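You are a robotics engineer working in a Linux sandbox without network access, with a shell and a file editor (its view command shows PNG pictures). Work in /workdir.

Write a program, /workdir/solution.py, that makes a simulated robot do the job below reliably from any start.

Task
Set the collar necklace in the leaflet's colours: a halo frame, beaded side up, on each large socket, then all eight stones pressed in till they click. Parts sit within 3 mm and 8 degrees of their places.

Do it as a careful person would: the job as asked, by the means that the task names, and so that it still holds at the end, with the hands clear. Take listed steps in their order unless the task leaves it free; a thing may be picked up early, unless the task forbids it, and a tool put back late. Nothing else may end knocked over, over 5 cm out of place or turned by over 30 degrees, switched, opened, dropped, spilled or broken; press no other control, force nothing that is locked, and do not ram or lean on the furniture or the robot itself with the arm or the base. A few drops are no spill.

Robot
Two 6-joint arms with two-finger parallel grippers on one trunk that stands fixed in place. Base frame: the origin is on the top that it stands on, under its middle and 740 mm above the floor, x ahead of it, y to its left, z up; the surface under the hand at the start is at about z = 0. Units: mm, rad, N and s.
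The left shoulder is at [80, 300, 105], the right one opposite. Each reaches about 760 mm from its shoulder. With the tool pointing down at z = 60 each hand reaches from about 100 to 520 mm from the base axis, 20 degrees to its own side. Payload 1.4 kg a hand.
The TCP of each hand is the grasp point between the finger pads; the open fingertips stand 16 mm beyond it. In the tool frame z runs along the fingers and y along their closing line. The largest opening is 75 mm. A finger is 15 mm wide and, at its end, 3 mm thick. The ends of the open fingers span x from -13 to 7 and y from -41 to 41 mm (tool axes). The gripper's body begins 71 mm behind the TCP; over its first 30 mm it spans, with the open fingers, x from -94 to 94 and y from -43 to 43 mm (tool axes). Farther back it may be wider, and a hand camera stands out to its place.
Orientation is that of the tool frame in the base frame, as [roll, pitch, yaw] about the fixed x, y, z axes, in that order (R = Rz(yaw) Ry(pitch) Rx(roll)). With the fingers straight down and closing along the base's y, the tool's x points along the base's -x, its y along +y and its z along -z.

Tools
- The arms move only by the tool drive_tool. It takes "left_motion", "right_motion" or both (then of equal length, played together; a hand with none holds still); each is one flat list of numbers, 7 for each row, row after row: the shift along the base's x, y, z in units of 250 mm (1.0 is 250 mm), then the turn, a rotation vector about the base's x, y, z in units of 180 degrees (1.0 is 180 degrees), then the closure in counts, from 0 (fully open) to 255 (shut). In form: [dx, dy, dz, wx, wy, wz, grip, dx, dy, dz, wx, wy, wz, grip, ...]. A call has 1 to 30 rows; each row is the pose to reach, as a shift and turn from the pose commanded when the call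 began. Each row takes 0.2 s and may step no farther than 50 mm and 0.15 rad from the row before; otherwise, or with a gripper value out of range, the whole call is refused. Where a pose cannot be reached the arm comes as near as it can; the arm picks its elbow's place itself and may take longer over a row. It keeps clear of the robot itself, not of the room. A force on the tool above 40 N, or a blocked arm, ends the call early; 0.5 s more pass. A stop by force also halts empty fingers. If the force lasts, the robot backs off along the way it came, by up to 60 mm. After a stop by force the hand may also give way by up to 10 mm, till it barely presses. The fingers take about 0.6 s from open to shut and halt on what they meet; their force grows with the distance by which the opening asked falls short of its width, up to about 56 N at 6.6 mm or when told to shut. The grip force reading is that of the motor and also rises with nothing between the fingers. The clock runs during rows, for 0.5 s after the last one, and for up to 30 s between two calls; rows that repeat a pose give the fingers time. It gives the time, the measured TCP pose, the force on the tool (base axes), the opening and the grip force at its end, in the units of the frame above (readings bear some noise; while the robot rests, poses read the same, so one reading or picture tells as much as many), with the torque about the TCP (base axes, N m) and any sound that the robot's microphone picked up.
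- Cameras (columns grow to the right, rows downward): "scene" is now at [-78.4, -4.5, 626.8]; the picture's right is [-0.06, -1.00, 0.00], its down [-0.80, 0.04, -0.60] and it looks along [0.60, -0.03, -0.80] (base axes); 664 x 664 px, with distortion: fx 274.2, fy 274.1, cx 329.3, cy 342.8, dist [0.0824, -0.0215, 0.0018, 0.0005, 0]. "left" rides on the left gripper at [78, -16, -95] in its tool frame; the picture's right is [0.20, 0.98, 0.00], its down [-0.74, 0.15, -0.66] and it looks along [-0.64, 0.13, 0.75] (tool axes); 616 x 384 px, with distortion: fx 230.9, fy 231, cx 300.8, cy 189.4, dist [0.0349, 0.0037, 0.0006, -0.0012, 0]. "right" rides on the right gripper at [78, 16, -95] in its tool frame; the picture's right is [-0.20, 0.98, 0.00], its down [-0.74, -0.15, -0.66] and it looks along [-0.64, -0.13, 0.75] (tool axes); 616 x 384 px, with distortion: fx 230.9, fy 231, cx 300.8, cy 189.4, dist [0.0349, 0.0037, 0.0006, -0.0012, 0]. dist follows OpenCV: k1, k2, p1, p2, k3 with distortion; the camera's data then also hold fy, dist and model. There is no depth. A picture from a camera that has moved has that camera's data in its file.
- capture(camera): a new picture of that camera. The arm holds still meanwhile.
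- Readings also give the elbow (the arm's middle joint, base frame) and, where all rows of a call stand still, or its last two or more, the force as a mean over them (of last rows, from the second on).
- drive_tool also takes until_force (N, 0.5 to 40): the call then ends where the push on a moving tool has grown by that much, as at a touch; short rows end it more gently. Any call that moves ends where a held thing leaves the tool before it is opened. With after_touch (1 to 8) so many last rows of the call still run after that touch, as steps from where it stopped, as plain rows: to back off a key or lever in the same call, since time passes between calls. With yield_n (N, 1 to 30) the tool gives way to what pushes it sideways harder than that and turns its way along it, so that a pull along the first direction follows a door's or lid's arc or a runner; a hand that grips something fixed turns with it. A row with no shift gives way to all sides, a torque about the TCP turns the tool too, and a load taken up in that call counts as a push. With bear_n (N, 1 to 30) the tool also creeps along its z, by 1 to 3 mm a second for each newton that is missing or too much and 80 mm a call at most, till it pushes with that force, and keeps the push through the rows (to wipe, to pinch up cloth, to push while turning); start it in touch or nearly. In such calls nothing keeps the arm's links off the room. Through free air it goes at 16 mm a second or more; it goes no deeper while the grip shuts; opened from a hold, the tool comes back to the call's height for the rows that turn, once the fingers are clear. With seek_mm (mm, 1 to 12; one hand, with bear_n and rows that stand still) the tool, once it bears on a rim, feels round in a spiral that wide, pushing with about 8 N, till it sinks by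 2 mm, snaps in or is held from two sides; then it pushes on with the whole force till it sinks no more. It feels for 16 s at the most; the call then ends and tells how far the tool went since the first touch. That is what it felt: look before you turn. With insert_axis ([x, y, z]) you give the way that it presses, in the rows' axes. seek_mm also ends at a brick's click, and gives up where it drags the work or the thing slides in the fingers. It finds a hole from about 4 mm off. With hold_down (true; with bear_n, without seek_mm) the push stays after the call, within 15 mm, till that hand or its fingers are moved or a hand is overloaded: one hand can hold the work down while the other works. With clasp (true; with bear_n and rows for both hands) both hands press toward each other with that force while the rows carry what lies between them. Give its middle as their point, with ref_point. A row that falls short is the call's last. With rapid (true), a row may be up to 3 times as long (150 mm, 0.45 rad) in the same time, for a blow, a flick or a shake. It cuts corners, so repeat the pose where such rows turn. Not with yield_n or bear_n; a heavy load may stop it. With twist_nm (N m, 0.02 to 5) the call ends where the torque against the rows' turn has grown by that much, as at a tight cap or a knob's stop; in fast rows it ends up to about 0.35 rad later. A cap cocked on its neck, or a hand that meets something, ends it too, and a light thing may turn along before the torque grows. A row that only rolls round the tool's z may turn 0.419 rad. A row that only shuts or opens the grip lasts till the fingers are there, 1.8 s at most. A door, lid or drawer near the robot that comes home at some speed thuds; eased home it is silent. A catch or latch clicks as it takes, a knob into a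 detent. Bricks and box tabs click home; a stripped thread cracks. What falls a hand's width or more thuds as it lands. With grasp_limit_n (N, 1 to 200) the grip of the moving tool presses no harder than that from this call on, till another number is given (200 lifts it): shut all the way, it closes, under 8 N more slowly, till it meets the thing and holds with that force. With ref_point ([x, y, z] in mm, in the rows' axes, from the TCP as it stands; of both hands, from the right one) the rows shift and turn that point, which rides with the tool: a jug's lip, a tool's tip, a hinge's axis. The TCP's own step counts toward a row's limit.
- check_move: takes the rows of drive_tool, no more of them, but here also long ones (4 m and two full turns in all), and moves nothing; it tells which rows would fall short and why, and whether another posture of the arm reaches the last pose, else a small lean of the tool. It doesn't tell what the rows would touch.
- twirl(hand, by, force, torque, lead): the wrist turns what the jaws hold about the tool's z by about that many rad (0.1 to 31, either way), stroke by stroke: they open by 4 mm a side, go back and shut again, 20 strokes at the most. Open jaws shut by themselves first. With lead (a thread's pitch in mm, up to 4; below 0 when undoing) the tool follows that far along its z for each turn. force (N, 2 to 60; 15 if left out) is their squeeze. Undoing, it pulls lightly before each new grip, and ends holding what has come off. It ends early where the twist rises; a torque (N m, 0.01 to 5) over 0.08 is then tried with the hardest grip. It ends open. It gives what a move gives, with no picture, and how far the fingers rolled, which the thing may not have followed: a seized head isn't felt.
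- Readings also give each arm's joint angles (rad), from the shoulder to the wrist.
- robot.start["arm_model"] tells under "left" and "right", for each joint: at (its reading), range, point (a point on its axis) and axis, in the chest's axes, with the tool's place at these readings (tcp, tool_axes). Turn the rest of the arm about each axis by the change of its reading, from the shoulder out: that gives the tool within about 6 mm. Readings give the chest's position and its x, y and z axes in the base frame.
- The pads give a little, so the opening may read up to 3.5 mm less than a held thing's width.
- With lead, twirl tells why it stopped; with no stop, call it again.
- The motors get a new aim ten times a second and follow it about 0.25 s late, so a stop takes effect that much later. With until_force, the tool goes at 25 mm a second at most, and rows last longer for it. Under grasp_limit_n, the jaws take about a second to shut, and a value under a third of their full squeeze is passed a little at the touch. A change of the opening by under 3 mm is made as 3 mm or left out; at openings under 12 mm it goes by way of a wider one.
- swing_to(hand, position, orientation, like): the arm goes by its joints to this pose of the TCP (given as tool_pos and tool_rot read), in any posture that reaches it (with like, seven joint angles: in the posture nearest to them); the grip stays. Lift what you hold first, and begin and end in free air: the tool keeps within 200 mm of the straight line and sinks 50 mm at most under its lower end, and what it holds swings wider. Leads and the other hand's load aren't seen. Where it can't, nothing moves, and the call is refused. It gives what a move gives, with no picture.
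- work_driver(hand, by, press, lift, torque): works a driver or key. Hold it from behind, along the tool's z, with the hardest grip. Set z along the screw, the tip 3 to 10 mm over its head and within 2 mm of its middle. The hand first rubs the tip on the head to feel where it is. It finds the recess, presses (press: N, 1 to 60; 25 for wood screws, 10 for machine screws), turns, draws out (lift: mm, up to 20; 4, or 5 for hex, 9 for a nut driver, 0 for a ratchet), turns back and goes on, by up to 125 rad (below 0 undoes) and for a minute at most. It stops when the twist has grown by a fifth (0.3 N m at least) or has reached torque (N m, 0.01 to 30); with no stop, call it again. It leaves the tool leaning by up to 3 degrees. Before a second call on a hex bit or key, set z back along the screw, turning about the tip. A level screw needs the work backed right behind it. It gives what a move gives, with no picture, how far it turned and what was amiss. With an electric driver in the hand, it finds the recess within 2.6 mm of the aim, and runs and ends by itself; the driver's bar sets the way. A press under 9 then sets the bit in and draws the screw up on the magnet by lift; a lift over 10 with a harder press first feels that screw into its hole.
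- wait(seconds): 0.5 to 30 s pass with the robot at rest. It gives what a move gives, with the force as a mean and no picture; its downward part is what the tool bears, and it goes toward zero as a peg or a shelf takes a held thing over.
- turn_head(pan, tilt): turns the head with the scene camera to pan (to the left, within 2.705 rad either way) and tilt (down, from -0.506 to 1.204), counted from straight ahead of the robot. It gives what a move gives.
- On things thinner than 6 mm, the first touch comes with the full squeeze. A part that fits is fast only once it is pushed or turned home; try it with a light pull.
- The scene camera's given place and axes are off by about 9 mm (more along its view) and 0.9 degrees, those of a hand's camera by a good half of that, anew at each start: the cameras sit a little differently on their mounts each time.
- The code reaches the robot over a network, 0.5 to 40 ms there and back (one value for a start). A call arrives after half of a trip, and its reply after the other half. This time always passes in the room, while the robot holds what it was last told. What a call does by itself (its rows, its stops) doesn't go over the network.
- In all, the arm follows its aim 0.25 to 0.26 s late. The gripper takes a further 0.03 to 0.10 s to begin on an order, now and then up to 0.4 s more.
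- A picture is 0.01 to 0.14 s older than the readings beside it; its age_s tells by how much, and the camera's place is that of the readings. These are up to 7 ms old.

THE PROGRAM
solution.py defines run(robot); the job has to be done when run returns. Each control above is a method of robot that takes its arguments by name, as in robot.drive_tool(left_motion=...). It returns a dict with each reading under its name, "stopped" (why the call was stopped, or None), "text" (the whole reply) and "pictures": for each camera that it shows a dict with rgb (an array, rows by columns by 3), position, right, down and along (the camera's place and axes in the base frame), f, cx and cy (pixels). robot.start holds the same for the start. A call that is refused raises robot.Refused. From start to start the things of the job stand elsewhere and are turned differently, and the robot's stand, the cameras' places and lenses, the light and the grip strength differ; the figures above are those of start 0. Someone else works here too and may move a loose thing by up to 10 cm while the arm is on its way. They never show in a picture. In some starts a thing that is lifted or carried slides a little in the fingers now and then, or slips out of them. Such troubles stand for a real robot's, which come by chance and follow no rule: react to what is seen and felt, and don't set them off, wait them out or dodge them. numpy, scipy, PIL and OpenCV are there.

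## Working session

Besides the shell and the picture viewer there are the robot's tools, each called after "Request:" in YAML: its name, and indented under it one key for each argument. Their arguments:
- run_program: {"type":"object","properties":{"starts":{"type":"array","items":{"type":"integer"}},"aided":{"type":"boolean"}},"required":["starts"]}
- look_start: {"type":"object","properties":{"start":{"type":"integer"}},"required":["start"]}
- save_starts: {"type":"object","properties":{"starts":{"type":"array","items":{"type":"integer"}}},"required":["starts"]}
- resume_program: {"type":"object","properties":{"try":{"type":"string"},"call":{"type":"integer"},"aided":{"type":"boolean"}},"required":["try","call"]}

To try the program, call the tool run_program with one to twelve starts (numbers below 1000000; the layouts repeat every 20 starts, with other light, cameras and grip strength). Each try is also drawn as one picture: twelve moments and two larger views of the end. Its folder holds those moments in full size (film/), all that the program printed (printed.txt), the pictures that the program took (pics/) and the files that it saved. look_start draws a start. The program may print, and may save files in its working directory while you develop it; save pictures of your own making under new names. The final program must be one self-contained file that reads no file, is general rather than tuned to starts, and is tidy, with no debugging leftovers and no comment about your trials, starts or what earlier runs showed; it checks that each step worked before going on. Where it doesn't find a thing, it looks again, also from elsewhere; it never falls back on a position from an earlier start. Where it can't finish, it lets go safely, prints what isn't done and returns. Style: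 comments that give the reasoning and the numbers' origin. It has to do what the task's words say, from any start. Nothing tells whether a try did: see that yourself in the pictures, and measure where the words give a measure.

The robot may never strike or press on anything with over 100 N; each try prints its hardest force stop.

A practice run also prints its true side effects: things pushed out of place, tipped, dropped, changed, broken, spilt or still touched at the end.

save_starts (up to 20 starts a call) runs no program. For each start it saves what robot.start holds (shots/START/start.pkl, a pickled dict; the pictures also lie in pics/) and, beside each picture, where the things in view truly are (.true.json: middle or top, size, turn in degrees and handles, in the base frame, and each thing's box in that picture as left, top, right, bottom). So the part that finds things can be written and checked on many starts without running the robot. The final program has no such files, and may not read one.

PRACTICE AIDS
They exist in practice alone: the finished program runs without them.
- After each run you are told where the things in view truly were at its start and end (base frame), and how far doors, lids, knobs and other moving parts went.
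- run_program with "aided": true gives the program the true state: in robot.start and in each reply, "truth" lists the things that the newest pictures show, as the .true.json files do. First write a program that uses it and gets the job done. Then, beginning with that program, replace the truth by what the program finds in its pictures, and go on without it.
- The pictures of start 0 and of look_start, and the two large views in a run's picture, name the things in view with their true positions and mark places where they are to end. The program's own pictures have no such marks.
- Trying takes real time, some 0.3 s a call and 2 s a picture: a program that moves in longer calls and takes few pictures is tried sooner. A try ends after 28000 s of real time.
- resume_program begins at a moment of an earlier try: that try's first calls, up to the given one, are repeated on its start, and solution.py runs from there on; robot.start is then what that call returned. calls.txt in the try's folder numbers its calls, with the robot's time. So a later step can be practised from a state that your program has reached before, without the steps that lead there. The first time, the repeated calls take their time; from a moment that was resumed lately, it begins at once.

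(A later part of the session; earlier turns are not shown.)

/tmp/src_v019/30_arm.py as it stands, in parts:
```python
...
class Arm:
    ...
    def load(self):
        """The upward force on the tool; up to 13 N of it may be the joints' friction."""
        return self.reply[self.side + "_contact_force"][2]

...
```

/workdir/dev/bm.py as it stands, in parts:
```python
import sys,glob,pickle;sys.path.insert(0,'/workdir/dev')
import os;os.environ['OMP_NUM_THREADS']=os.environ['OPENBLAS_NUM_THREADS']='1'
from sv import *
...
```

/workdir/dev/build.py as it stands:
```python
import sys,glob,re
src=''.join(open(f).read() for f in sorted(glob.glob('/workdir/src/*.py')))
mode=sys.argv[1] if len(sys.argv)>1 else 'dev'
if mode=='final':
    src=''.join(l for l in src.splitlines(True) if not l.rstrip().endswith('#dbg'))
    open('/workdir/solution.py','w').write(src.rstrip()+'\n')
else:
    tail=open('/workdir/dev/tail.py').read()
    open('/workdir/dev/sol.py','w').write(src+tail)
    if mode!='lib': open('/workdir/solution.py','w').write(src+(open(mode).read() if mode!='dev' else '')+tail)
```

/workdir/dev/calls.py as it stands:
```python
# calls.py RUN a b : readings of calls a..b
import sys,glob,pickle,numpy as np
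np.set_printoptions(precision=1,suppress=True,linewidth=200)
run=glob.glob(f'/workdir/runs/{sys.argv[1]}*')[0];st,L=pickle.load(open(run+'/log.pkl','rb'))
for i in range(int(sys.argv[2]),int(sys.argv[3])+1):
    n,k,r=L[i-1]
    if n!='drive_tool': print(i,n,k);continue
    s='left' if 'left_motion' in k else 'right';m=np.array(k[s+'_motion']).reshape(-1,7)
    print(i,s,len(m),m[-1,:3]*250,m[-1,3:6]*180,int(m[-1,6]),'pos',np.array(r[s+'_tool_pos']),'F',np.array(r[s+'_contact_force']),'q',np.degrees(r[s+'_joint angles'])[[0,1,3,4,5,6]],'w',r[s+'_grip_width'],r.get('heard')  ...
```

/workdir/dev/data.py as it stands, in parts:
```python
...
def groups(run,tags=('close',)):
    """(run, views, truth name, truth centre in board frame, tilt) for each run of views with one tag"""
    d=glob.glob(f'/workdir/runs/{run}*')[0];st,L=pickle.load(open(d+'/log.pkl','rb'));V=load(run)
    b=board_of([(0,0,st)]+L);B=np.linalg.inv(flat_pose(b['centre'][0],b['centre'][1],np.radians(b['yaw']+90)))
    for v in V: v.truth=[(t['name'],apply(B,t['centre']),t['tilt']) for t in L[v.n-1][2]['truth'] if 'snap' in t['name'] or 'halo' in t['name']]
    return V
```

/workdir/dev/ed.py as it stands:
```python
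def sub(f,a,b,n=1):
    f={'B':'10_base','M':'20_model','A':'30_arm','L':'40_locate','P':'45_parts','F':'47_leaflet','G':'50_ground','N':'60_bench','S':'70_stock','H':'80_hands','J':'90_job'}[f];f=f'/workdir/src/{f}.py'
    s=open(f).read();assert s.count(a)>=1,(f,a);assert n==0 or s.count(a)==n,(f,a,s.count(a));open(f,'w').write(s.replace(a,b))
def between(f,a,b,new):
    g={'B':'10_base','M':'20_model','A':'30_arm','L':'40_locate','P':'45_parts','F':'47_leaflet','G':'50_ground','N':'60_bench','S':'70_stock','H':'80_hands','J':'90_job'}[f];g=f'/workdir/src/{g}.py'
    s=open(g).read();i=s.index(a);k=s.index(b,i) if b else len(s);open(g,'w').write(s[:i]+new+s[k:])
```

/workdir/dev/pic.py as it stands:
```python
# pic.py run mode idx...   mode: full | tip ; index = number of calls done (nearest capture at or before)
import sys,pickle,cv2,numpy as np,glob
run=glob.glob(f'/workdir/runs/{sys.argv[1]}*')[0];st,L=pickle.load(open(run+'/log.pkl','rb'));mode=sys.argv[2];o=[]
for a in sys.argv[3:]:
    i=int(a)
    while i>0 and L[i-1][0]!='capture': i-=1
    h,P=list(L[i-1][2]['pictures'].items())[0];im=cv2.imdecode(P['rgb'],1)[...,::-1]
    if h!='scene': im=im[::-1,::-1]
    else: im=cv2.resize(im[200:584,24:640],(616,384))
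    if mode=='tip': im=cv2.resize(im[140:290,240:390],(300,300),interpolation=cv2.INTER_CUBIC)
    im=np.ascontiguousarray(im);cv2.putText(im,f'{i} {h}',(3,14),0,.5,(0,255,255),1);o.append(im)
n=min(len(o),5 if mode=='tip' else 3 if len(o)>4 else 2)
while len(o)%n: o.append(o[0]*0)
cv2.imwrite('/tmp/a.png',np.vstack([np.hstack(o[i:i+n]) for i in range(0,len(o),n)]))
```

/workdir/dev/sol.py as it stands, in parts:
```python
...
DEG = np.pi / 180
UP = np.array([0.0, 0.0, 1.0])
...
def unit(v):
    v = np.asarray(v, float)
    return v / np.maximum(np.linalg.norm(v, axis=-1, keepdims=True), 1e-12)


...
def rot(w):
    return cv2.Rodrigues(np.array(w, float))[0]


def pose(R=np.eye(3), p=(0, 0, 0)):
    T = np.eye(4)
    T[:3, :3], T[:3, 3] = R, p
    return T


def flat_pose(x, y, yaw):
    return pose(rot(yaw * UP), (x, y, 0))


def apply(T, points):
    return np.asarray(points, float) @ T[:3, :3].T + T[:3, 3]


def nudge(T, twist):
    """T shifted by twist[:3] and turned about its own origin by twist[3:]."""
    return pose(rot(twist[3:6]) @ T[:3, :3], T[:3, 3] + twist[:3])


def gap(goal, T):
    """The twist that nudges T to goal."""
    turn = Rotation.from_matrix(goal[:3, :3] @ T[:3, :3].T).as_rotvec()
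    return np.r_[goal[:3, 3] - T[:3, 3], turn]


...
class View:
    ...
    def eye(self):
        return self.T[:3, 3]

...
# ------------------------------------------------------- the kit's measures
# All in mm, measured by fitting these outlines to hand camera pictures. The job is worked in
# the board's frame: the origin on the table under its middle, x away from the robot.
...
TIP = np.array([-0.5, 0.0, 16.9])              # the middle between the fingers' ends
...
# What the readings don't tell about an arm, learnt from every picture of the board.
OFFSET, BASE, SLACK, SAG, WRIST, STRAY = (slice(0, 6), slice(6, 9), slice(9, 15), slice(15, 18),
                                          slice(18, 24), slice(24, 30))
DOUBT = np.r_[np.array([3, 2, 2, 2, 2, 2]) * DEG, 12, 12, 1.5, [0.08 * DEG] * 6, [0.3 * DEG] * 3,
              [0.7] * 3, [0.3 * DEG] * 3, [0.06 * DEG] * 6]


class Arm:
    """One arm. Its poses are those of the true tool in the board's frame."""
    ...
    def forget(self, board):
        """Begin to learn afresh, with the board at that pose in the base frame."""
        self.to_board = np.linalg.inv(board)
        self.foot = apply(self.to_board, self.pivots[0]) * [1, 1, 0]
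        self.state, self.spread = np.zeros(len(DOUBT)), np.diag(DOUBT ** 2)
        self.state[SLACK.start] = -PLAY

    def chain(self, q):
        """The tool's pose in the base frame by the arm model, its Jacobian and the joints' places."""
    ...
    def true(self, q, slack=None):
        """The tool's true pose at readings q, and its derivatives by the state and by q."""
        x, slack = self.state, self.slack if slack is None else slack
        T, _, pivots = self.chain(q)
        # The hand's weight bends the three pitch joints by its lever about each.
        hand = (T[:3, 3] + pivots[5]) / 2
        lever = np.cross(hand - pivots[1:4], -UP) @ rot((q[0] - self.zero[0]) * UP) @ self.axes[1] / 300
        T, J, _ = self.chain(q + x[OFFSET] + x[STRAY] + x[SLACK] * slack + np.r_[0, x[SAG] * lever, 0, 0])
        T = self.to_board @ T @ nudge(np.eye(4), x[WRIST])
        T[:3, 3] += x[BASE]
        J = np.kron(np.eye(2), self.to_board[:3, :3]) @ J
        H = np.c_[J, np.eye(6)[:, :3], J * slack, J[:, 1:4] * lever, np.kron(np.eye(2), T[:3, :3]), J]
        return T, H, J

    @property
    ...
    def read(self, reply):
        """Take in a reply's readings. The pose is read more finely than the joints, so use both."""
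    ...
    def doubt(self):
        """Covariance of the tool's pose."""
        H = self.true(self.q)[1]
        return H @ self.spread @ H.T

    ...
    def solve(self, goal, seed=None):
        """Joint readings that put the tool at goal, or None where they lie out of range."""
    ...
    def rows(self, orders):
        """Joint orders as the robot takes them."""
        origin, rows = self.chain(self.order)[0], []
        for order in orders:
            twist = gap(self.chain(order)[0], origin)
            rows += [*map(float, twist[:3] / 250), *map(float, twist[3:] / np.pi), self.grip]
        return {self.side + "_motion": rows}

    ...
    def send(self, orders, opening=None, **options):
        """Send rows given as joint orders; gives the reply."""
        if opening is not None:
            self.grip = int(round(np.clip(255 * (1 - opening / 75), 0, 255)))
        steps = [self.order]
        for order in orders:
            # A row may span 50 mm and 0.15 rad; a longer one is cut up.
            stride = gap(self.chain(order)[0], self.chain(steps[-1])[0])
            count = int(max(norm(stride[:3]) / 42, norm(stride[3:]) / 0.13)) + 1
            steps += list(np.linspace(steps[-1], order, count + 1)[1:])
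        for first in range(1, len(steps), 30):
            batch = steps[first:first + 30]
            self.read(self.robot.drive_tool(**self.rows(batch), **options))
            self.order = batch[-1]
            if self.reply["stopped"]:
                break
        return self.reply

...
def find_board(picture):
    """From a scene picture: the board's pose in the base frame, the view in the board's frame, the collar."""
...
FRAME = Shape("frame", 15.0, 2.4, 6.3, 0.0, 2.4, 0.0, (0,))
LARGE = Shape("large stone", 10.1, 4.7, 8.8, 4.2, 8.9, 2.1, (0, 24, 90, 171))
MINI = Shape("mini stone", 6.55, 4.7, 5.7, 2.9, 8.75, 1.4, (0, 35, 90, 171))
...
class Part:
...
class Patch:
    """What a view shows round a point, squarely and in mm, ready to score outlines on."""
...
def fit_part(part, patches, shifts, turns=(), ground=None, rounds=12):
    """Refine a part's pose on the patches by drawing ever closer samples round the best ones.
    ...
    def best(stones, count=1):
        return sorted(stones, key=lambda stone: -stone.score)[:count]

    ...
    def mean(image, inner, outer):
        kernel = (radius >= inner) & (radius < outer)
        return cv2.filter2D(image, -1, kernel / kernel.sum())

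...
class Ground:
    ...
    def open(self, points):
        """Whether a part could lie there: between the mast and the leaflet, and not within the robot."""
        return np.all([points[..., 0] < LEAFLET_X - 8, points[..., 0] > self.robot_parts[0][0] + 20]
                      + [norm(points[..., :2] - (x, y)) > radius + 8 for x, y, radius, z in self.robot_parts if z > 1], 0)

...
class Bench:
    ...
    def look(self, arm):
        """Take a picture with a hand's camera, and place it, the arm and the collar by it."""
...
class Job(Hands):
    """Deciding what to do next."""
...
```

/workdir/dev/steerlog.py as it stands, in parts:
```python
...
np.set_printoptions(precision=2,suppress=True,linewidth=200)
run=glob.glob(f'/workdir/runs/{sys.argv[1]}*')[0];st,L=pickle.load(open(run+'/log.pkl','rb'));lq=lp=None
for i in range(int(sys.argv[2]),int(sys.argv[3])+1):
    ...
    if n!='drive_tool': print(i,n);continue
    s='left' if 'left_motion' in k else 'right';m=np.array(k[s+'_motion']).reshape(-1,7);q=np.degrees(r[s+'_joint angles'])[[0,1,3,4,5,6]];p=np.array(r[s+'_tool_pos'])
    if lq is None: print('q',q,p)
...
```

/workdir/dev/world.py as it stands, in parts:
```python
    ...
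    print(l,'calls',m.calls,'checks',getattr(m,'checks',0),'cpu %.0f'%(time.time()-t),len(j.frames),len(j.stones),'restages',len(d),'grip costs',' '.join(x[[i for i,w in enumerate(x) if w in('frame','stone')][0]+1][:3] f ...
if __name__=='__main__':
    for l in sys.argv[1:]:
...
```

```bash
cd /workdir && cat > dev/replay.py <<'E'
# replay.py RUN [a b] : the arms' learning replayed on a log; innovations against the filter's doubt
import sys,glob,pickle;sys.path.insert(0,'/workdir/dev')
import os;os.environ['OMP_NUM_THREADS']=os.environ['OPENBLAS_NUM_THREADS']='1'
import sol;from sol import *
cv2.setNumThreads(1)
def dec(r):
    r=dict(r)
    if r.get('pictures'): r['pictures']={h:{**P,'rgb':cv2.imdecode(P['rgb'],1) if P['rgb'].ndim<3 else P['rgb']} for h,P in r['pictures'].items()}
    return r
class Fake:
    def capture(s,camera): return dec(s.r)
def replay(run,last=10**9,hook=None):
    run=glob.glob(f'/workdir/runs/{run}*')[0];st,L=pickle.load(open(run+'/log.pkl','rb'))
    R=Fake();R.start=st;job=Job(R);arms={a.side:a for a in job.arms};out=[];known=False
    b=[t for r in [st]+[x[2] for x in L] for t in r.get('truth') or [] if 'board' in t['name']][0]
    B=np.linalg.inv(flat_pose(b['centre'][0],b['centre'][1],np.radians(b['yaw']+90)))
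    for n,(name,k,r) in enumerate(L[:last],1):
        if name=='drive_tool': arms['left' if 'left_motion' in k else 'right'].read(r)
        elif name=='capture' and k['camera']=='scene':
            if not known:
                job.board,_,job.collar=find_board(dec(r)['pictures']['scene']);known=True
                for a in job.arms: a.forget(job.board)
        elif name=='capture':
            a=arms[k['camera']];R.r=r;T0,C=a.tool,a.doubt()
            job.loose=[Part(FRAME if 'halo' in t['name'] else MINI if 'mini' in t['name'] else LARGE,'x',apply(B,t['centre'])+2*UP,UP) for t in r['truth'] if 'halo' in t['name'] or 'snap' in t['name']]
            sol._EV.clear();v=job.look(a);e=[e for _,kk,e in sol._EV if kk=='locate'][-1]
            out.append(dict(n=n,side=a.side,q=a.q.copy(),T0=T0,T=a.tool,C=C,C1=a.doubt(),counts=e['counts'],placed=v.placed,slack=a.slack.copy()))
            if hook: hook(n,job,a,v,r,B)
    return out,job
if __name__=='__main__':
    a,b=int(sys.argv[2]),int(sys.argv[3]);out,job=replay(sys.argv[1],b)
    for o in out:
        if o['n']>=a: print(o['n'],o['side'],'tip',apply(o['T'],TIP).round(),'q',(o['q']/DEG).round(),'sd',np.sqrt(np.diag(o['C'])[:3]),'gap',gap(o['T'],o['T0'])[:3],'sd1',np.sqrt(np.diag(o['C1'])[:3]),int(o['counts'][0][0]+o['counts'][1][0]))
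    for a in job.arms: print(a.side,a.state[OFFSET]/DEG,a.state[BASE],a.state[SLACK]/DEG,a.state[SAG]/DEG,a.state[WRIST][:3],a.state[WRIST][3:]/DEG)
E
python3 dev/build.py lib; time python3 dev/replay.py 022_start219 670 900 | cut -c1-200
```

```text
675 right tip [ 113. -193.   36.] q [  7.  36.  73.  68.  77. -66.] sd [0.41 0.5  0.52] gap [0.53 0.56 1.07] sd1 [0.08 0.16 0.14] 380
677 right tip [ 122. -204.   41.] q [ 6. 34. 76. 58. 92.  7.] sd [0.39 0.43 0.51] gap [0.34 0.63 0.84] sd1 [0.14 0.11 0.14] 36
679 right tip [ 113. -216.   40.] q [  5.  36.  72.  71. 105.  81.] sd [0.41 0.44 0.5 ] gap [ 0.6  -0.41  0.9 ] sd1 [0.12 0.2  0.19] 47
683 right tip [ 108. -201.   31.] q [ 12.  39.  70.  73.  91. -71.] sd [0.39 0.5  0.5 ] gap [0.63 0.66 1.06] sd1 [0.09 0.19 0.16] 186
685 right tip [ 108. -202.   25.] q [ 12.  40.  71.  72.  91. -72.] sd [0.29 0.35 0.38] gap [ 0.15 -0.23  0.22] sd1 [0.08 0.18 0.14] 167
687 right tip [ 109. -202.   15.] q [ 12.  40.  73.  70.  91. -72.] sd [0.37 0.28 0.37] gap [ 0.48 -0.04  0.29] sd1 [0.09 0.18 0.15] 151
699 right tip [ 109. -202.   14.] q [ 12.  40.  73.  70.  91. -72.] sd [0.39 0.48 0.49] gap [0.26 0.45 0.72] sd1 [0.09 0.2  0.14] 151
702 right tip [ 109. -202.   13.] q [ 12.  40.  73.  70.  91. -71.] sd [0.25 0.34 0.34] gap [0.17 0.12 0.14] sd1 [0.09 0.19 0.14] 162
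704 right tip [ 110. -202.   34.] q [ 12.  40.  68.  75.  91. -72.] sd [0.38 0.32 0.38] gap [ 0.44  0.19 -0.04] sd1 [0.08 0.16 0.14] 215
707 right tip [  5. -54.  35.] q [31. 34. 77. 71. 91.  3.] sd [0.4  0.42 0.44] gap [-0.17 -0.22 -0.07] sd1 [0.08 0.09 0.07] 297
710 right tip [-13. -66.  31.] q [31. 29. 85. 67. 90.  3.] sd [0.38 0.35 0.42] gap [-0.    0.03  0.07] sd1 [0.07 0.08 0.06] 332
720 right tip [-14. -65.  21.] q [31. 30. 87. 65. 90.  3.] sd [0.41 0.4  0.41] gap [-0.11  0.05  0.11] sd1 [0.07 0.08 0.05] 323
722 right tip [-15. -65.  16.] q [31. 31. 87. 65. 90.  3.] sd [0.22 0.21 0.32] gap [ 0.02 -0.    0.14] sd1 [0.07 0.07 0.05] 321
737 right tip [-285.  149.   35.] q [72. 38. 77. 74. 72. 72.] sd [0.49 0.38 0.46] gap [-0.36  0.64 -0.17] sd1 [0.45 0.26 0.43] 40
745 right tip [-305.  162.   40.] q [ 88.  29.  84.  60.  80. -44.] sd [0.49 0.44 0.5 ] gap [0. 0. 0.] sd1 [0.49 0.44 0.5 ] 0
757 right tip [-288.  144.   36.] q [ 80.  25.  90.  67.  90. 111.] sd [0.48 0.43 0.49] gap [-0.88 -1.5  -2.06] sd1 [0.28 0.17 0.25] 60
764 right tip [-297.  152.   22.] q [77. 37. 77. 71. 81. 69.] sd [0.48 0.4  0.47] gap [-0.22 -0.09 -0.39] sd1 [0.44 0.28 0.42] 55
766 right tip [-295.  153.   18.] q [77. 37. 78. 70. 81. 68.] sd [0.45 0.35 0.44] gap [-0.08 -0.12 -0.24] sd1 [0.43 0.27 0.41] 58
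768 right tip [-296.  155.    5.] q [77. 39. 79. 69. 81. 69.] sd [0.45 0.38 0.45] gap [-0.03  0.23 -0.06] sd1 [0.43 0.29 0.42] 36
791 right tip [-283.  154.   40.] q [71. 39. 75. 76. 72. 72.] sd [0.49 0.37 0.47] gap [-0.27  0.11 -0.23] sd1 [0.45 0.25 0.44] 39
797 right tip [-302.  162.   39.] q [ 88.  28.  85.  57.  82. -30.] sd [0.49 0.44 0.5 ] gap [0. 0. 0.] sd1 [0.49 0.44 0.5 ] 0
818 right tip [-282.  156.   37.] q [72. 39. 74. 76. 72. 72.] sd [0.49 0.37 0.47] gap [-0.33  0.6  -0.2 ] sd1 [0.45 0.25 0.44] 40
825 right tip [-303.  160.   39.] q [ 88.  28.  84.  60.  80. -45.] sd [0.49 0.44 0.49] gap [0. 0. 0.] sd1 [0.49 0.44 0.49] 0
840 right tip [-283.  150.   36.] q [71. 30. 88. 65. 71. 87.] sd [0.48 0.39 0.47] gap [0. 0. 0.] sd1 [0.48 0.39 0.47] 0
846 right tip [-306.  159.   39.] q [ 88.  29.  83.  63.  78. -59.] sd [0.49 0.43 0.49] gap [0. 0. 0.] sd1 [0.49 0.43 0.49] 0
858 right tip [-154. -137.   39.] q [ 48.  11. 115.  73.  99. -24.] sd [0.35 0.38 0.28] gap [-0.2  -0.09 -0.15] sd1 [0.11 0.08 0.16] 138
863 right tip [-152. -159.   40.] q [ 29. -19. 135.  65. 105.  91.] sd [0.4  0.33 0.34] gap [0.3  0.28 0.11] sd1 [0.14 0.11 0.15] 151
870 right tip [-163. -139.   40.] q [ 34. -19. 135.  64.  76. -84.] sd [0.39 0.34 0.34] gap [0.06 0.14 0.28] sd1 [0.07 0.11 0.12] 339
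877 right tip [-159. -151.   17.] q [ 26.  -5. 132.  57.  91.  28.] sd [0.43 0.31 0.28] gap [0.24 0.13 0.32] sd1 [0.25 0.15 0.14] 158
879 right tip [-157. -150.   16.] q [ 26.  -5. 132.  56.  91.  28.] sd [0.32 0.21 0.19] gap [ 0.02 -0.    0.06] sd1 [0.24 0.14 0.12] 160
881 right tip [-157. -149.    6.] q [ 26.  -4. 133.  54.  91.  27.] sd [0.4  0.25 0.25] gap [0.12 0.22 0.06] sd1 [0.23 0.14 0.13] 147
883 right tip [-157. -149.    5.] q [ 26.  -4. 133.  54.  91.  28.] sd [0.3  0.19 0.18] gap [-0.05  0.03 -0.08] sd1 [0.22 0.14 0.12] 141
886 right tip [-156. -149.    5.] q [ 26.  -4. 133.  54.  91.  27.] sd [0.32 0.22 0.19] gap [ 0.03 -0.05 -0.03] sd1 [0.23 0.13 0.12] 143
888 right tip [-156. -149.   38.] q [ 26.  -8. 128.  61.  91.  27.] sd [0.4  0.25 0.29] gap [ 0.1  -0.09  0.16] sd1 [0.23 0.13 0.13] 192
891 right tip [-85.   1.  30.] q [42. 25. 93. 66. 90. 44.] sd [0.42 0.39 0.41] gap [-0.32 -0.33 -0.46] sd1 [0.06 0.09 0.05] 332
900 right tip [-82.   1.  21.] q [42. 26. 93. 64. 90. 43.] sd [0.41 0.38 0.4 ] gap [ 0.45 -0.38 -0.39] sd1 [0.06 0.09 0.05] 307
left [ 0.92  0.23  0.55 -0.43  3.11 -0.03] [  8.6  -15.8    0.99] [-0.14 -0.04 -0.01 -0.04 -0.04 -0.04] [-0.18 -0.47  0.17] [-0.41 -0.14 -2.09] [ 0.01 -0.57 -0.02]
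right [-0.62 -0.23 -0.03 -1.94 -0.5  -1.79] [ -3.66 -11.02   0.33] [-0.12 -0.02  0.   -0.04 -0.08 -0.02] [ 0.26 -0.2   1.16] [-0.47 -0.09 -0.8 ] [-0.02 -0.23 -0.03]
real	0m9.106s
user	0m8.972s
sys	0m0.124s
```

```bash
cd /workdir && cat > /tmp/coll.py <<'E'
import sys;sys.path.insert(0,'/workdir/dev')
from replay import *
from multiprocessing import Pool
def f(run):
    out,job=replay(run)
    return run,out,{a.side:{k:v for k,v in vars(a).items() if k not in('robot','reply')} for a in job.arms}
if __name__=='__main__':
    runs=[d.split('/')[-1] for d in sorted(glob.glob('/workdir/runs/022*')+glob.glob('/workdir/runs/019*'))]
    with Pool(2) as p: R=p.map(f,runs)
    pickle.dump(R,open('/workdir/data/kin.pk','wb'))
E
time python3 /tmp/coll.py
cat > /tmp/fitk.py <<'E'
import sys;sys.path.insert(0,'/workdir/dev')
from replay import *
R=pickle.load(open('/workdir/data/kin.pk','rb'))
def mk(d):
    a=Arm.__new__(Arm);a.__dict__.update(d);a.state=a.state.copy();a.state[STRAY]=0;return a
def design(a,o):
    T,H,J=a.true(o['q'],o['slack']);q=o['q'];_,_,piv=a.chain(q+a.state[OFFSET]);P=apply(a.to_board,piv);p=T[:3,3]
    ex={}
    ex['tilt']=(np.array([np.r_[np.cross(e,p-a.foot),e] for e in np.eye(3)[:2]]).T,[DEG]*2)
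    ex['link']=(np.array([np.r_[unit(P[i+1]-P[i]),0,0,0] for i in (1,2,3)]).T,[3]*3)
    ex['scale']=(J*(q-np.array([0,.5,1.4,1.2,1.57,0])),[.02]*6)
    ex['sin']=(np.c_[J*np.sin(q),J*np.cos(q)],[DEG]*12)
    ex['sin2']=(np.c_[J*np.sin(2*q),J*np.cos(2*q)],[.3*DEG]*12)
    R1=rot(q[0]*UP);ax=R1@[0,1,0];fw=R1@[1,0,0]
    ex['roll']=(np.array([np.r_[np.cross(fw,p-P[1]),fw],np.r_[ax,0,0,0],np.r_[fw,0,0,0]]).T,[DEG,3,3])
    u=[unit(P[2]-P[1]),unit(P[3]-P[2])]
    ex['twist']=(np.array([np.r_[np.cross(e,p-P[i+2]),e] for i in (0,1) for e in (u[i],np.cross(u[i],ax))]).T,[DEG]*4)
    return gap(o['T'],T),H[:,:24],ex
D=[]
for run,out,arms in R:
    for side in arms:
        a=mk(arms[side]);O=[o for o in out if o['side']==side and o['placed'] and o['counts'][0][0]+o['counts'][1][0]>130][3:]
        keep=[O[0]]
        for o in O[1:]:
            if np.abs(o['q']-keep[-1]['q']).max()>3*DEG: keep.append(o)
        D.append((run,side,a,keep,[design(a,o) for o in keep]))
W=np.array([1,1,1,150,150,150])/0.4
def fit(a,rows,names):
    A=np.concatenate([np.column_stack([H]+[ex[n][0] for n in names])*W[:,None] for g,H,ex in rows]);y=np.concatenate([g*W for g,H,ex in rows])
    sd=np.concatenate([DOUBT[:24]]+[rows[0][2][n][1] for n in names]);x0=np.r_[-a.state[:24],np.zeros(len(sd)-24)]
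    x=np.linalg.solve(A.T@A+np.diag(sd**-2.),A.T@y+x0/sd**2);return x,(y-A@x).reshape(-1,6)/W
if __name__=='__main__':
  for names in [[],['tilt'],['link'],['scale'],['sin'],['sin2'],['roll'],['twist'],['tilt','link'],['tilt','link','roll','twist'],['sin','sin2'],['tilt','link','roll','twist','sin','sin2']]:
    r=np.concatenate([fit(a,rows,names)[1] for run,side,a,O,rows in D]);print(names,len(r),r[:,:3].std(0),r[:,3:].std(0)/DEG)
E
python3 /tmp/fitk.py
```

```text
[] 1372 [0.38 0.42 0.54] [0.13 0.1  0.08]
['tilt'] 1372 [0.34 0.36 0.28] [0.07 0.07 0.08]
['link'] 1372 [0.38 0.39 0.52] [0.13 0.1  0.08]
['scale'] 1372 [0.37 0.39 0.52] [0.12 0.09 0.08]
['sin'] 1372 [0.36 0.38 0.51] [0.12 0.09 0.08]
['sin2'] 1372 [0.35 0.39 0.52] [0.12 0.09 0.08]
['roll'] 1372 [0.34 0.36 0.52] [0.13 0.09 0.08]
['twist'] 1372 [0.35 0.38 0.53] [0.12 0.09 0.09]
['tilt', 'link'] 1372 [0.33 0.35 0.26] [0.07 0.06 0.08]
['tilt', 'link', 'roll', 'twist'] 1372 [0.32 0.34 0.25] [0.07 0.06 0.07]
['sin', 'sin2'] 1372 [0.35 0.38 0.51] [0.12 0.09 0.08]
['tilt', 'link', 'roll', 'twist', 'sin', 'sin2'] 1372 [0.3  0.32 0.24] [0.06 0.06 0.07]
real	1m11.451s
user	2m7.011s
sys	0m0.797s
```

```bash
cd /workdir && cat > /tmp/fitk2.py <<'E'
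import sys;sys.path.insert(0,'/tmp')
from fitk import *
for run,side,a,O,rows in D:
    x,r=fit(a,rows,['tilt','link']);s=a.state[:24]+x[:24]
    print(run,side,len(rows),'tilt',x[24:26]/DEG,'link',x[26:],'base z',round(s[8],1),'sag',s[SAG]/DEG,'rms',r[:,:3].std(0))
# extrapolation: fit on the first 25 views, predict the rest
for names in [[],['tilt'],['tilt','link'],['tilt','link','roll','twist'],['tilt','link','roll','twist','sin','sin2']]:
    E=[]
    for run,side,a,O,rows in D:
        if len(rows)<35: continue
        x,_=fit(a,rows[:22],names)
        E+=[g-np.column_stack([H]+[ex[n][0] for n in names])@x for g,H,ex in rows[22:]]
    E=np.array(E);print(names,np.sqrt((E[:,:3]**2).mean(0)),np.abs(E[:,:3]).max(0))
E
python3 /tmp/fitk2.py
```

```text
019_start212 left 44 tilt [ 0.38 -0.56] link [ 0.23 -0.94 -1.22] base z -2.7 sag [-0.03 -0.16  0.27] rms [0.36 0.29 0.21]
019_start212 right 66 tilt [-0.23 -0.35] link [ 0.04 -0.3  -0.91] base z -2.0 sag [ 0.25 -0.03  0.38] rms [0.28 0.3  0.21]
019_start215 left 32 tilt [-0.   -0.19] link [-0.19 -0.25 -2.15] base z -0.3 sag [-0.12  0.03 -0.06] rms [0.4  0.39 0.26]
019_start215 right 113 tilt [-0.34 -0.53] link [ 0.02 -1.27 -0.17] base z -5.6 sag [0.29 0.11 0.56] rms [0.38 0.47 0.33]
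019_start216 left 10 tilt [ 0.02 -0.41] link [ 0.37  0.38 -1.79] base z -0.4 sag [-0.33  0.14 -0.17] rms [0.33 0.23 0.3 ]
019_start216 right 175 tilt [-0.31 -0.26] link [-0.33 -0.24 -0.07] base z 0.0 sag [ 0.47 -0.21  0.6 ] rms [0.36 0.34 0.2 ]
019_start217 left 19 tilt [-0.08 -0.36] link [ 0.   -0.96 -0.7 ] base z -0.9 sag [-0.2  -0.19 -0.03] rms [0.21 0.25 0.17]
019_start217 right 142 tilt [-0.13 -0.38] link [-0.23  0.   -0.88] base z -1.1 sag [0.31 0.23 0.3 ] rms [0.27 0.32 0.19]
019_start218 left 40 tilt [ 0.18 -0.31] link [ 0.03 -0.04 -2.  ] base z -1.4 sag [-0.05 -0.07  0.27] rms [0.27 0.27 0.23]
019_start218 right 90 tilt [-0.3  -0.85] link [ 0.27 -0.72 -0.83] base z -2.2 sag [0.25 0.03 0.38] rms [0.41 0.45 0.32]
022_start203 left 21 tilt [ 0.26 -0.65] link [ 0.23 -0.03 -3.48] base z -0.9 sag [-0.22 -0.18 -0.06] rms [0.27 0.27 0.25]
022_start203 right 88 tilt [-0.16 -0.46] link [-0.12 -0.   -1.6 ] base z -0.4 sag [0.3  0.03 0.74] rms [0.3 0.3 0.2]
022_start208 left 32 tilt [ 0.39 -0.58] link [ 0.59 -0.09 -3.83] base z -2.0 sag [-0.1  -0.09  0.01] rms [0.28 0.31 0.34]
022_start208 right 50 tilt [-0.3  -0.39] link [-0.21  0.21 -1.77] base z -2.4 sag [0.37 0.19 0.49] rms [0.28 0.37 0.34]
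022_start209 left 2 tilt [-0.21  0.11] link [-0.71  0.78 -0.35] base z 0.1 sag [-0.02  0.04  0.  ] rms [0.07 0.   0.05]
022_start209 right 84 tilt [ 0.03 -0.4 ] link [-0.04 -0.63 -1.05] base z 0.4 sag [ 0.26 -0.1   0.55] rms [0.3  0.33 0.19]
022_start217 left 39 tilt [ 0.19 -0.31] link [ 0.41 -0.06 -2.64] base z -2.2 sag [-0.16 -0.23 -0.22] rms [0.4  0.26 0.35]
022_start217 right 101 tilt [-0.12 -0.39] link [ 0.   -0.19 -1.53] base z -0.9 sag [0.29 0.04 0.86] rms [0.28 0.33 0.22]
022_start218 left 43 tilt [ 0.16 -0.28] link [ 0.15  0.35 -2.12] base z -1.4 sag [-0.04 -0.1   0.22] rms [0.25 0.33 0.29]
022_start218 right 89 tilt [-0.33 -0.73] link [-0.05 -0.8  -1.59] base z -1.9 sag [0.24 0.05 0.69] rms [0.4  0.34 0.37]
022_start219 left 23 tilt [ 0.21 -0.72] link [-0.27 -0.2  -2.18] base z 1.0 sag [-0.04 -0.12  0.03] rms [0.34 0.3  0.19]
022_start219 right 69 tilt [-0.3  -0.43] link [-0.02  0.28 -1.33] base z -0.3 sag [0.33 0.07 0.65] rms [0.29 0.39 0.21]
[] [0.55 0.49 0.63] [2.12 2.07 2.71]
['tilt'] [0.5  0.45 0.32] [1.92 1.89 1.86]
['tilt', 'link'] [0.5  0.45 0.32] [1.92 1.9  1.53]
['tilt', 'link', 'roll', 'twist'] [0.52 0.48 0.32] [2.43 2.12 1.69]
['tilt', 'link', 'roll', 'twist', 'sin', 'sin2'] [0.51 0.47 0.34] [2.51 2.68 1.66]
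```

```bash
cd /workdir && cp -r src /tmp/src_v022 && python3 - <<'E'
import sys;sys.path.insert(0,'/workdir/dev')
from ed import *
sub('A','''OFFSET, BASE, SLACK, SAG, WRIST, STRAY = (slice(0, 6), slice(6, 9), slice(9, 15), slice(15, 18),
                                          slice(18, 24), slice(24, 30))
DOUBT = np.r_[np.array([3, 2, 2, 2, 2, 2]) * DEG, 12, 12, 1.5, [0.08 * DEG] * 6, [0.3 * DEG] * 3,
              [0.7] * 3, [0.3 * DEG] * 3, [0.06 * DEG] * 6]
''','''OFFSET, BASE, SLACK, SAG, WRIST, STRAY = (slice(0, 6), slice(6, 12), slice(12, 18), slice(18, 21),
                                          slice(21, 27), slice(27, 33))
DOUBT = np.r_[np.array([3, 2, 2, 2, 2, 2]) * DEG, 12, 12, 2, [0.5 * DEG] * 3, [0.08 * DEG] * 6, [0.3 * DEG] * 3,
              0.7, 0.7, 1.5, [0.3 * DEG] * 3, [0.06 * DEG] * 6]
''')
sub('A','''        T = self.to_board @ T @ nudge(np.eye(4), x[WRIST])
        T[:3, 3] += x[BASE]
        J = np.kron(np.eye(2), self.to_board[:3, :3]) @ J
        H = np.c_[J, np.eye(6)[:, :3], J * slack, J[:, 1:4] * lever, np.kron(np.eye(2), T[:3, :3]), J]
        return T, H, J
''','''        stand = nudge(pose(p=self.foot), x[BASE]) @ pose(p=-self.foot) @ self.to_board
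        T, J = stand @ T @ nudge(np.eye(4), x[WRIST]), np.kron(np.eye(2), stand[:3, :3]) @ J
        swing = np.eye(6)
        swing[:3, 3:] = np.cross(np.eye(3), T[:3, 3] - self.foot).T
        return T, np.c_[J, swing, J * slack, J[:, 1:4] * lever, np.kron(np.eye(2), T[:3, :3]), J], J
''')
E
python3 dev/build.py lib
cat > /tmp/tri2.py <<'E'
import sys;sys.path.insert(0,'/workdir/dev')
from replay import *
def hook(n,job,a,v,r,B):
    if 735<=n<=830 or 1050<n<1097:
        c=np.array([-299,152,8.75]);best=None;P=Patch(v,c)
        for aa in (-4,0,4):
          for bb in (-4,0,4):
            f=fit_part(Part(MINI,'white',c+np.array([aa,bb])@P.plane,UP),[P],2*P.plane,rounds=8)
            if best is None or f.score>best.score: best=f
        ray=unit(best.centre-v.eye);hit=v.eye+ray*(8.75-v.eye[2])/ray[2]
        print(n,'hit-true',hit-c,'ray',ray,'tip',apply(a.tool,TIP),np.sqrt(np.diag(a.doubt())[:3]))
out,job=replay('022_start219',1100,hook)
for a in job.arms: print(a.side,a.state[OFFSET]/DEG,a.state[BASE][:3],a.state[BASE][3:]/DEG,a.state[SLACK]/DEG,a.state[SAG]/DEG,a.state[WRIST][:3],a.state[WRIST][3:]/DEG)
E
python3 /tmp/tri2.py
```

```text
737 hit-true [0.11 0.36 0.  ] ray [ 0.16 -0.07 -0.98] tip [-285.1   147.91   32.88] [0.45 0.26 0.45]
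745 hit-true [-2.08  0.99  0.  ] ray [-0.41  0.51 -0.76] tip [-305.85  160.64   35.57] [0.5  0.45 0.56]
757 hit-true [-0.44 -0.25  0.  ] ray [ 0.34 -0.31 -0.89] tip [-287.64  144.81   34.77] [0.28 0.17 0.26]
764 hit-true [-0.91  0.36  0.  ] ray [ 0.41 -0.02 -0.91] tip [-296.33  151.42   19.31] [0.44 0.28 0.43]
766 hit-true [0.17 0.66 0.  ] ray [ 0.41 -0.02 -0.91] tip [-294.44  151.79   15.62] [0.43 0.27 0.41]
768 hit-true [0.7 0.9 0. ] ray [ 0.45 -0.04 -0.89] tip [-295.4   153.45    2.16] [0.43 0.29 0.44]
791 hit-true [0.54 0.32 0.  ] ray [ 0.15 -0.1  -0.98] tip [-282.58  153.53   36.91] [0.45 0.25 0.45]
797 hit-true [-1.98  1.02  0.  ] ray [-0.27  0.6  -0.75] tip [-301.73  160.81   34.39] [0.49 0.44 0.55]
818 hit-true [-0.53  0.35  0.  ] ray [ 0.14 -0.12 -0.98] tip [-281.3   155.33   33.91] [0.45 0.25 0.45]
825 hit-true [-1.5   1.42  0.  ] ray [-0.41  0.52 -0.75] tip [-302.99  158.7    35.03] [0.49 0.44 0.54]
1052 hit-true [-0.16  1.84  0.  ] ray [-0.41  0.51 -0.76] tip [-304.55  163.97   37.3 ] [0.49 0.43 0.54]
1061 hit-true [-0.46 -0.48  0.  ] ray [ 0.32 -0.32 -0.89] tip [-283.51  145.01   33.71] [0.27 0.16 0.25]
1070 hit-true [ 0.13 -0.01  0.  ] ray [ 0.15 -0.11 -0.98] tip [-282.53  154.98   35.66] [0.45 0.25 0.44]
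1076 hit-true [-0.64  0.35  0.  ] ray [ 0.39 -0.16 -0.91] tip [-298.81  150.5    18.03] [0.48 0.42 0.5 ]
1079 hit-true [-0.06  0.65  0.  ] ray [ 0.39 -0.17 -0.91] tip [-296.65  152.12   14.26] [0.48 0.42 0.5 ]
1081 hit-true [-0.26  0.96  0.  ] ray [ 0.39 -0.18 -0.9 ] tip [-293.09  151.28    3.08] [0.48 0.43 0.5 ]
1095 hit-true [-1.11  0.58  0.  ] ray [ 0.4  -0.19 -0.9 ] tip [-294.09  151.37    2.09] [0.48 0.43 0.5 ]
left [ 0.96  0.88  0.85 -0.93  2.39  0.2 ] [ 12.01 -13.29   1.05] [ 0.02 -1.12 -0.12] [-0.14 -0.04 -0.01 -0.03 -0.07 -0.05] [ 0.   -0.1   0.06] [-0.43 -0.29 -2.5 ] [ 0.03 -0.26  0.04]
right [-0.71  0.03 -0.06 -2.04 -0.95 -1.82] [ -2.22 -11.85  -0.09] [-0.2  -0.58  0.04] [-0.11 -0.02 -0.01 -0.04 -0.08 -0.02] [ 0.31 -0.02  1.02] [-0.55  0.02 -1.26] [-0.03 -0.2  -0.04]
```

```bash
cd /workdir && python3 dev/calls.py 022_start217 1372 1380 | cut -c1-230; python3 - <<'E'
import pickle,numpy as np
st,L=pickle.load(open('/workdir/runs/022_start217/log.pkl','rb'))
for i in (1373,1374,1375):
    print(i,L[i-1][0],L[i-1][2]['text'][:900] if 'truth' not in L[i-1][2]['text'][:900] else '')
print([ (k,np.round(v,1)) for k,v in st['arm_model']['right'].items() if k in('range','point','at')])
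E
sed -n 495,512p runs/022_start217/notes.txt | cut -c1-200; cat dev/exp8.py | head -60
```

```text
1372 check_move {'right_motion': [0.20897112378814858, 0.27688831098320543, -0.015476362875230848, 0.029531463432081444, 0.07425223041992034, 0.03376466946187396, 187, 0.31733771776437286, 0.6654507026468695, -0.1502624063091331, 
1373 check_move {'right_motion': [0.20897112378814858, 0.27688831098320543, -0.015476362875230848, 0.029531463432081444, 0.07425223041992034, 0.03376466946187396, 187, 0.31733771776437286, 0.6654507026468695, -0.1502624063091331, 
1374 check_move {'right_motion': [-0.03345361373942285, 0.03645934338021038, -0.024064886547811283, 0.012474380364757632, 0.016700876691984504, 0.007248308945653923, 187, -0.07344656278809862, 0.077855251139365, -0.048909735299728
1375 right 13 [-140.5  157.2  -91.4] [ 4.1 48.3 15.3] 31 pos [ 130.2 -210.7   68.5] F [-0.3  0.8 -0.3] q [ 26.4 -19.3 137.   71.2  79.7  26.4] w 66.0  stopped in row 11 (right hand): the arm 
1376 right 3 [0. 0. 0.] [0. 0. 0.] 31 pos [ 130.2 -210.7   68.5] F [-0.3  1.3 -1. ] q [ 26.4 -19.3 137.   71.2  79.7  26.4] w 66.0  
1377 check_move {'right_motion': [0.38143137707159896, 0.09965763328070046, 0.1106910100347846, -0.007394759648310056, -0.03572222594246174, -0.007412154967083507, 31, 0.7721081194381184, 0.1674018989983831, 0.15520397949969583, -
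1378 check_move {'right_motion': [0.38143137707159896, 0.09965763328070046, 0.1106910100347846, -0.007394759648310056, -0.03572222594246174, -0.007412154967083507, 31, 0.7721081194381184, 0.1674018989983831, 0.15520397949969583, -
1379 check_move {'right_motion': [-0.0014341485251438825, 0.009918011858312979, -0.01040962913380173, -0.003393382566614749, 0.0055372774950859386, 0.01174881850978362, 31, -0.006343638217605303, 0.02207660866195931, -0.0243246929
1380 right 6 [ -6.1  16.4 -16.5] [-4.1  7.4 13.3] 187 pos [ 122.5 -196.9   52.6] F [-1.3 -1.8  0.4] q [ 36.5  -5.7 134.   69.9  80.2  23.6] w 40.8  
1373 check_move right hand would fall short: row 4, 5 (row 4: the arm would meet the robot's body; short by 14.0 mm and 0.035 rad; no clear posture reaches the last pose from here)
1374 check_move every row is in reach
1375 drive_tool time_s: 1222.1
left_tool_pos: [239.1, 333.1, 153.1]
left_tool_rot: [-3.126, 0.52, -2.927]
left_contact_force: [0.1, -0.2, 0.8]
left_wrist_torque: [0.0, 0.02, 0.02]
left_grip_width: 19.2
left_gripper_force: 0.1
left_joint angles: [-0.192, -0.658, 0.0, 2.19, 1.089, 1.566, 0.019]
left_elbow: [-79.0, 273.0, 314.0]
right_tool_pos: [130.2, -210.7, 68.5]
right_tool_rot: [3.051, -0.218, 3.138]
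right_contact_force: [-0.3, 0.8, -0.3]
right_wrist_torque: [0.02, -0.06, -0.03]
right_grip_width: 66.0
right_gripper_force: 0.0
right_joint angles: [0.461, -0.337, 0.0, 2.391, 1.243, 1.391, 0.461]
right_elbow: [0.1, -330.0, 354.0]
right joints allow a turn about the tool's z of: [0.175, -0.524]
chest position: [0.1, -0.2, 105.1]
chest axes: [[1.0, 0.0, 0.0], [0.0, 1.0, 0.0], [0.0, 0.0, 1.0]]
head pan, tilt: [-0.248, 0.972]
stops so far: 2
stopped in row 11 (right hand): the arm was blocked (arm near the ro
[('at', array([0. , 0.5, 0. , 1.3, 1.4, 1.6, 0. ])), ('range', array([[-2.6,  3. ],
       [-1.5,  2.1],
       [ 0. ,  0. ],
       [ 0. ,  3.1],
       [-1.5,  1.5],
       [ 0. ,  3.1],
       [-2.1,  2.1]])), ('point', array([[  60. , -300. ,  -40.9],
       [  80. , -299.8,    0. ],
       [  80. , -299.8,    0. ],
       [ 196.9, -298.9,  236.8],
       [ 448.6, -296.9,  252.8],
       [ 485.9, -296.6,  177.7],
       [ 445.4, -296.6,  143.6]]))]
[1242] travel right [-141.84 -102.04   38.  ] depth -25.21 0
[1258] travel right [-144.98  -96.61   38.  ] depth -25.30 0
[1276] travel right [-143.05 -111.22   38.  ] depth -24.72 0
[1278] inspect red mini stone [-154.34 -104.31    8.81] -> ('red mini stone', array([-154.46, -105.06,    8.75]), 0, 0.7)
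[1278] == handle red mini stone [-154.46 -105.06    8.75] 0.00 -> 6
[1302] grip red mini stone inf None
[1307] grip red mini stone inf None
[1308] travel right [ -16.13 -235.05  125.  ] depth -20.63 1
[1373] rake? 14.14 inf
[1373] rake right [-163.82  -84.34    7.29] [-168.18  -34.53    7.29] [-0.34 -0.03 -0.94] 66
[1374] travel right [-163.82  -84.34   21.65] depth -25.42 0
[1375] !!  the right hand was stopped: stopped in row 11 (right hand): the arm was blocked (arm near the robot's body); the commanded pose is now the measured one
[1379] travel right [-142.77 -101.92   38.  ] depth -25.75 0
[1391] travel right [-142.36 -105.06   38.  ] depth -25.73 0
[1420] travel right [-142.77 -101.92   38.  ] depth -26.29 0
[1422] inspect red mini stone [-154.46 -105.06    8.75] -> ('red mini stone', array([-154.69, -105.  ,    9.13]), 19, 0.64)
[1422] == handle red mini stone [-154.69 -105.      9.13] 19.18 -> 6
[1427] grip red mini stone inf None
def run(robot):
    import pickle
    b=Bench(robot);out=[];rng=np.random.default_rng(1)
    for a in list(b.out): b.park(a)
    for a in b.arms: a.forget(np.eye(4));a.state*=0
    S=np.array([114,-207,4.])
    def ask(arm,Ts,grip):
        origin=arm.chain(arm.order)[0];rows=[]
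        for T in Ts:
            tw=gap(T,origin);rows+=[*map(float,tw[:3]/250),*map(float,tw[3:]/np.pi),grip]
        try: rep=robot.check_move(**{arm.side+'_motion':rows})
        except robot.Refused as e: rep={'text':'REF '+str(e)}
        return rep['text']
    for arm in b.arms:
        n=0
        while n<350:
            yaw,lean,roll=rng.uniform(-180,180)*DEG,rng.uniform(-48,35)*DEG,rng.choice([0,rng.uniform(-40,40)])*DEG
            R=rot(heading(yaw)*roll)@down(yaw,lean)
            T=placed(R,S+np.r_[rng.uniform(-12,12,2),0])
            q=arm.solve(T)
            if q is None: continue
            n+=1;hub=placed(R,np.array([260,-100 if arm.side=='right' else 0,90.]))
            out.append(('S',arm.side,yaw,lean,roll,T,q,ask(arm,[hub,raised(T,60),T],255)))
    # the plate: descents of the left hand, leaning well back
    arm=b.arms[0]
    for x in range(40,141,20):
        for y in range(-230,-129,20):
            for lean in (-45,-30):
                T=placed(down(-85*DEG,lean*DEG),np.array([x,y,-10.]));q=arm.solve(T)
                if q is not None: out.append(('P','left',-85*DEG,lean*DEG,0,T,q,ask(arm,[placed(T[:3,:3],np.array([260,0,90.])),raised(T,90),T],255)))
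    pickle.dump(out,open('chk.pkl','wb'))
```

```bash
cd /workdir && ls runs/022_start217/film; python3 dev/pic.py 022_start217 full 1 1230 1422 1561
```

```text
00_0s.png
01_40s.png
02_109s.png
03_158s.png
04_259s.png
05_408s.png
06_628s.png
07_818s.png
08_1013s.png
09_1184s.png
10_1462s.png
11_1762s.pngTraceback (most recent call last):
  File "/workdir/dev/pic.py", line 7, in <module>
    h,P=list(L[i-1][2]['pictures'].items())[0];im=cv2.imdecode(P['rgb'],1)[...,::-1]
        ~~~~~~~~~~~~~~~~~~~~~~~~~~~~~~~~~~~^^^
IndexError: list index out of range
```

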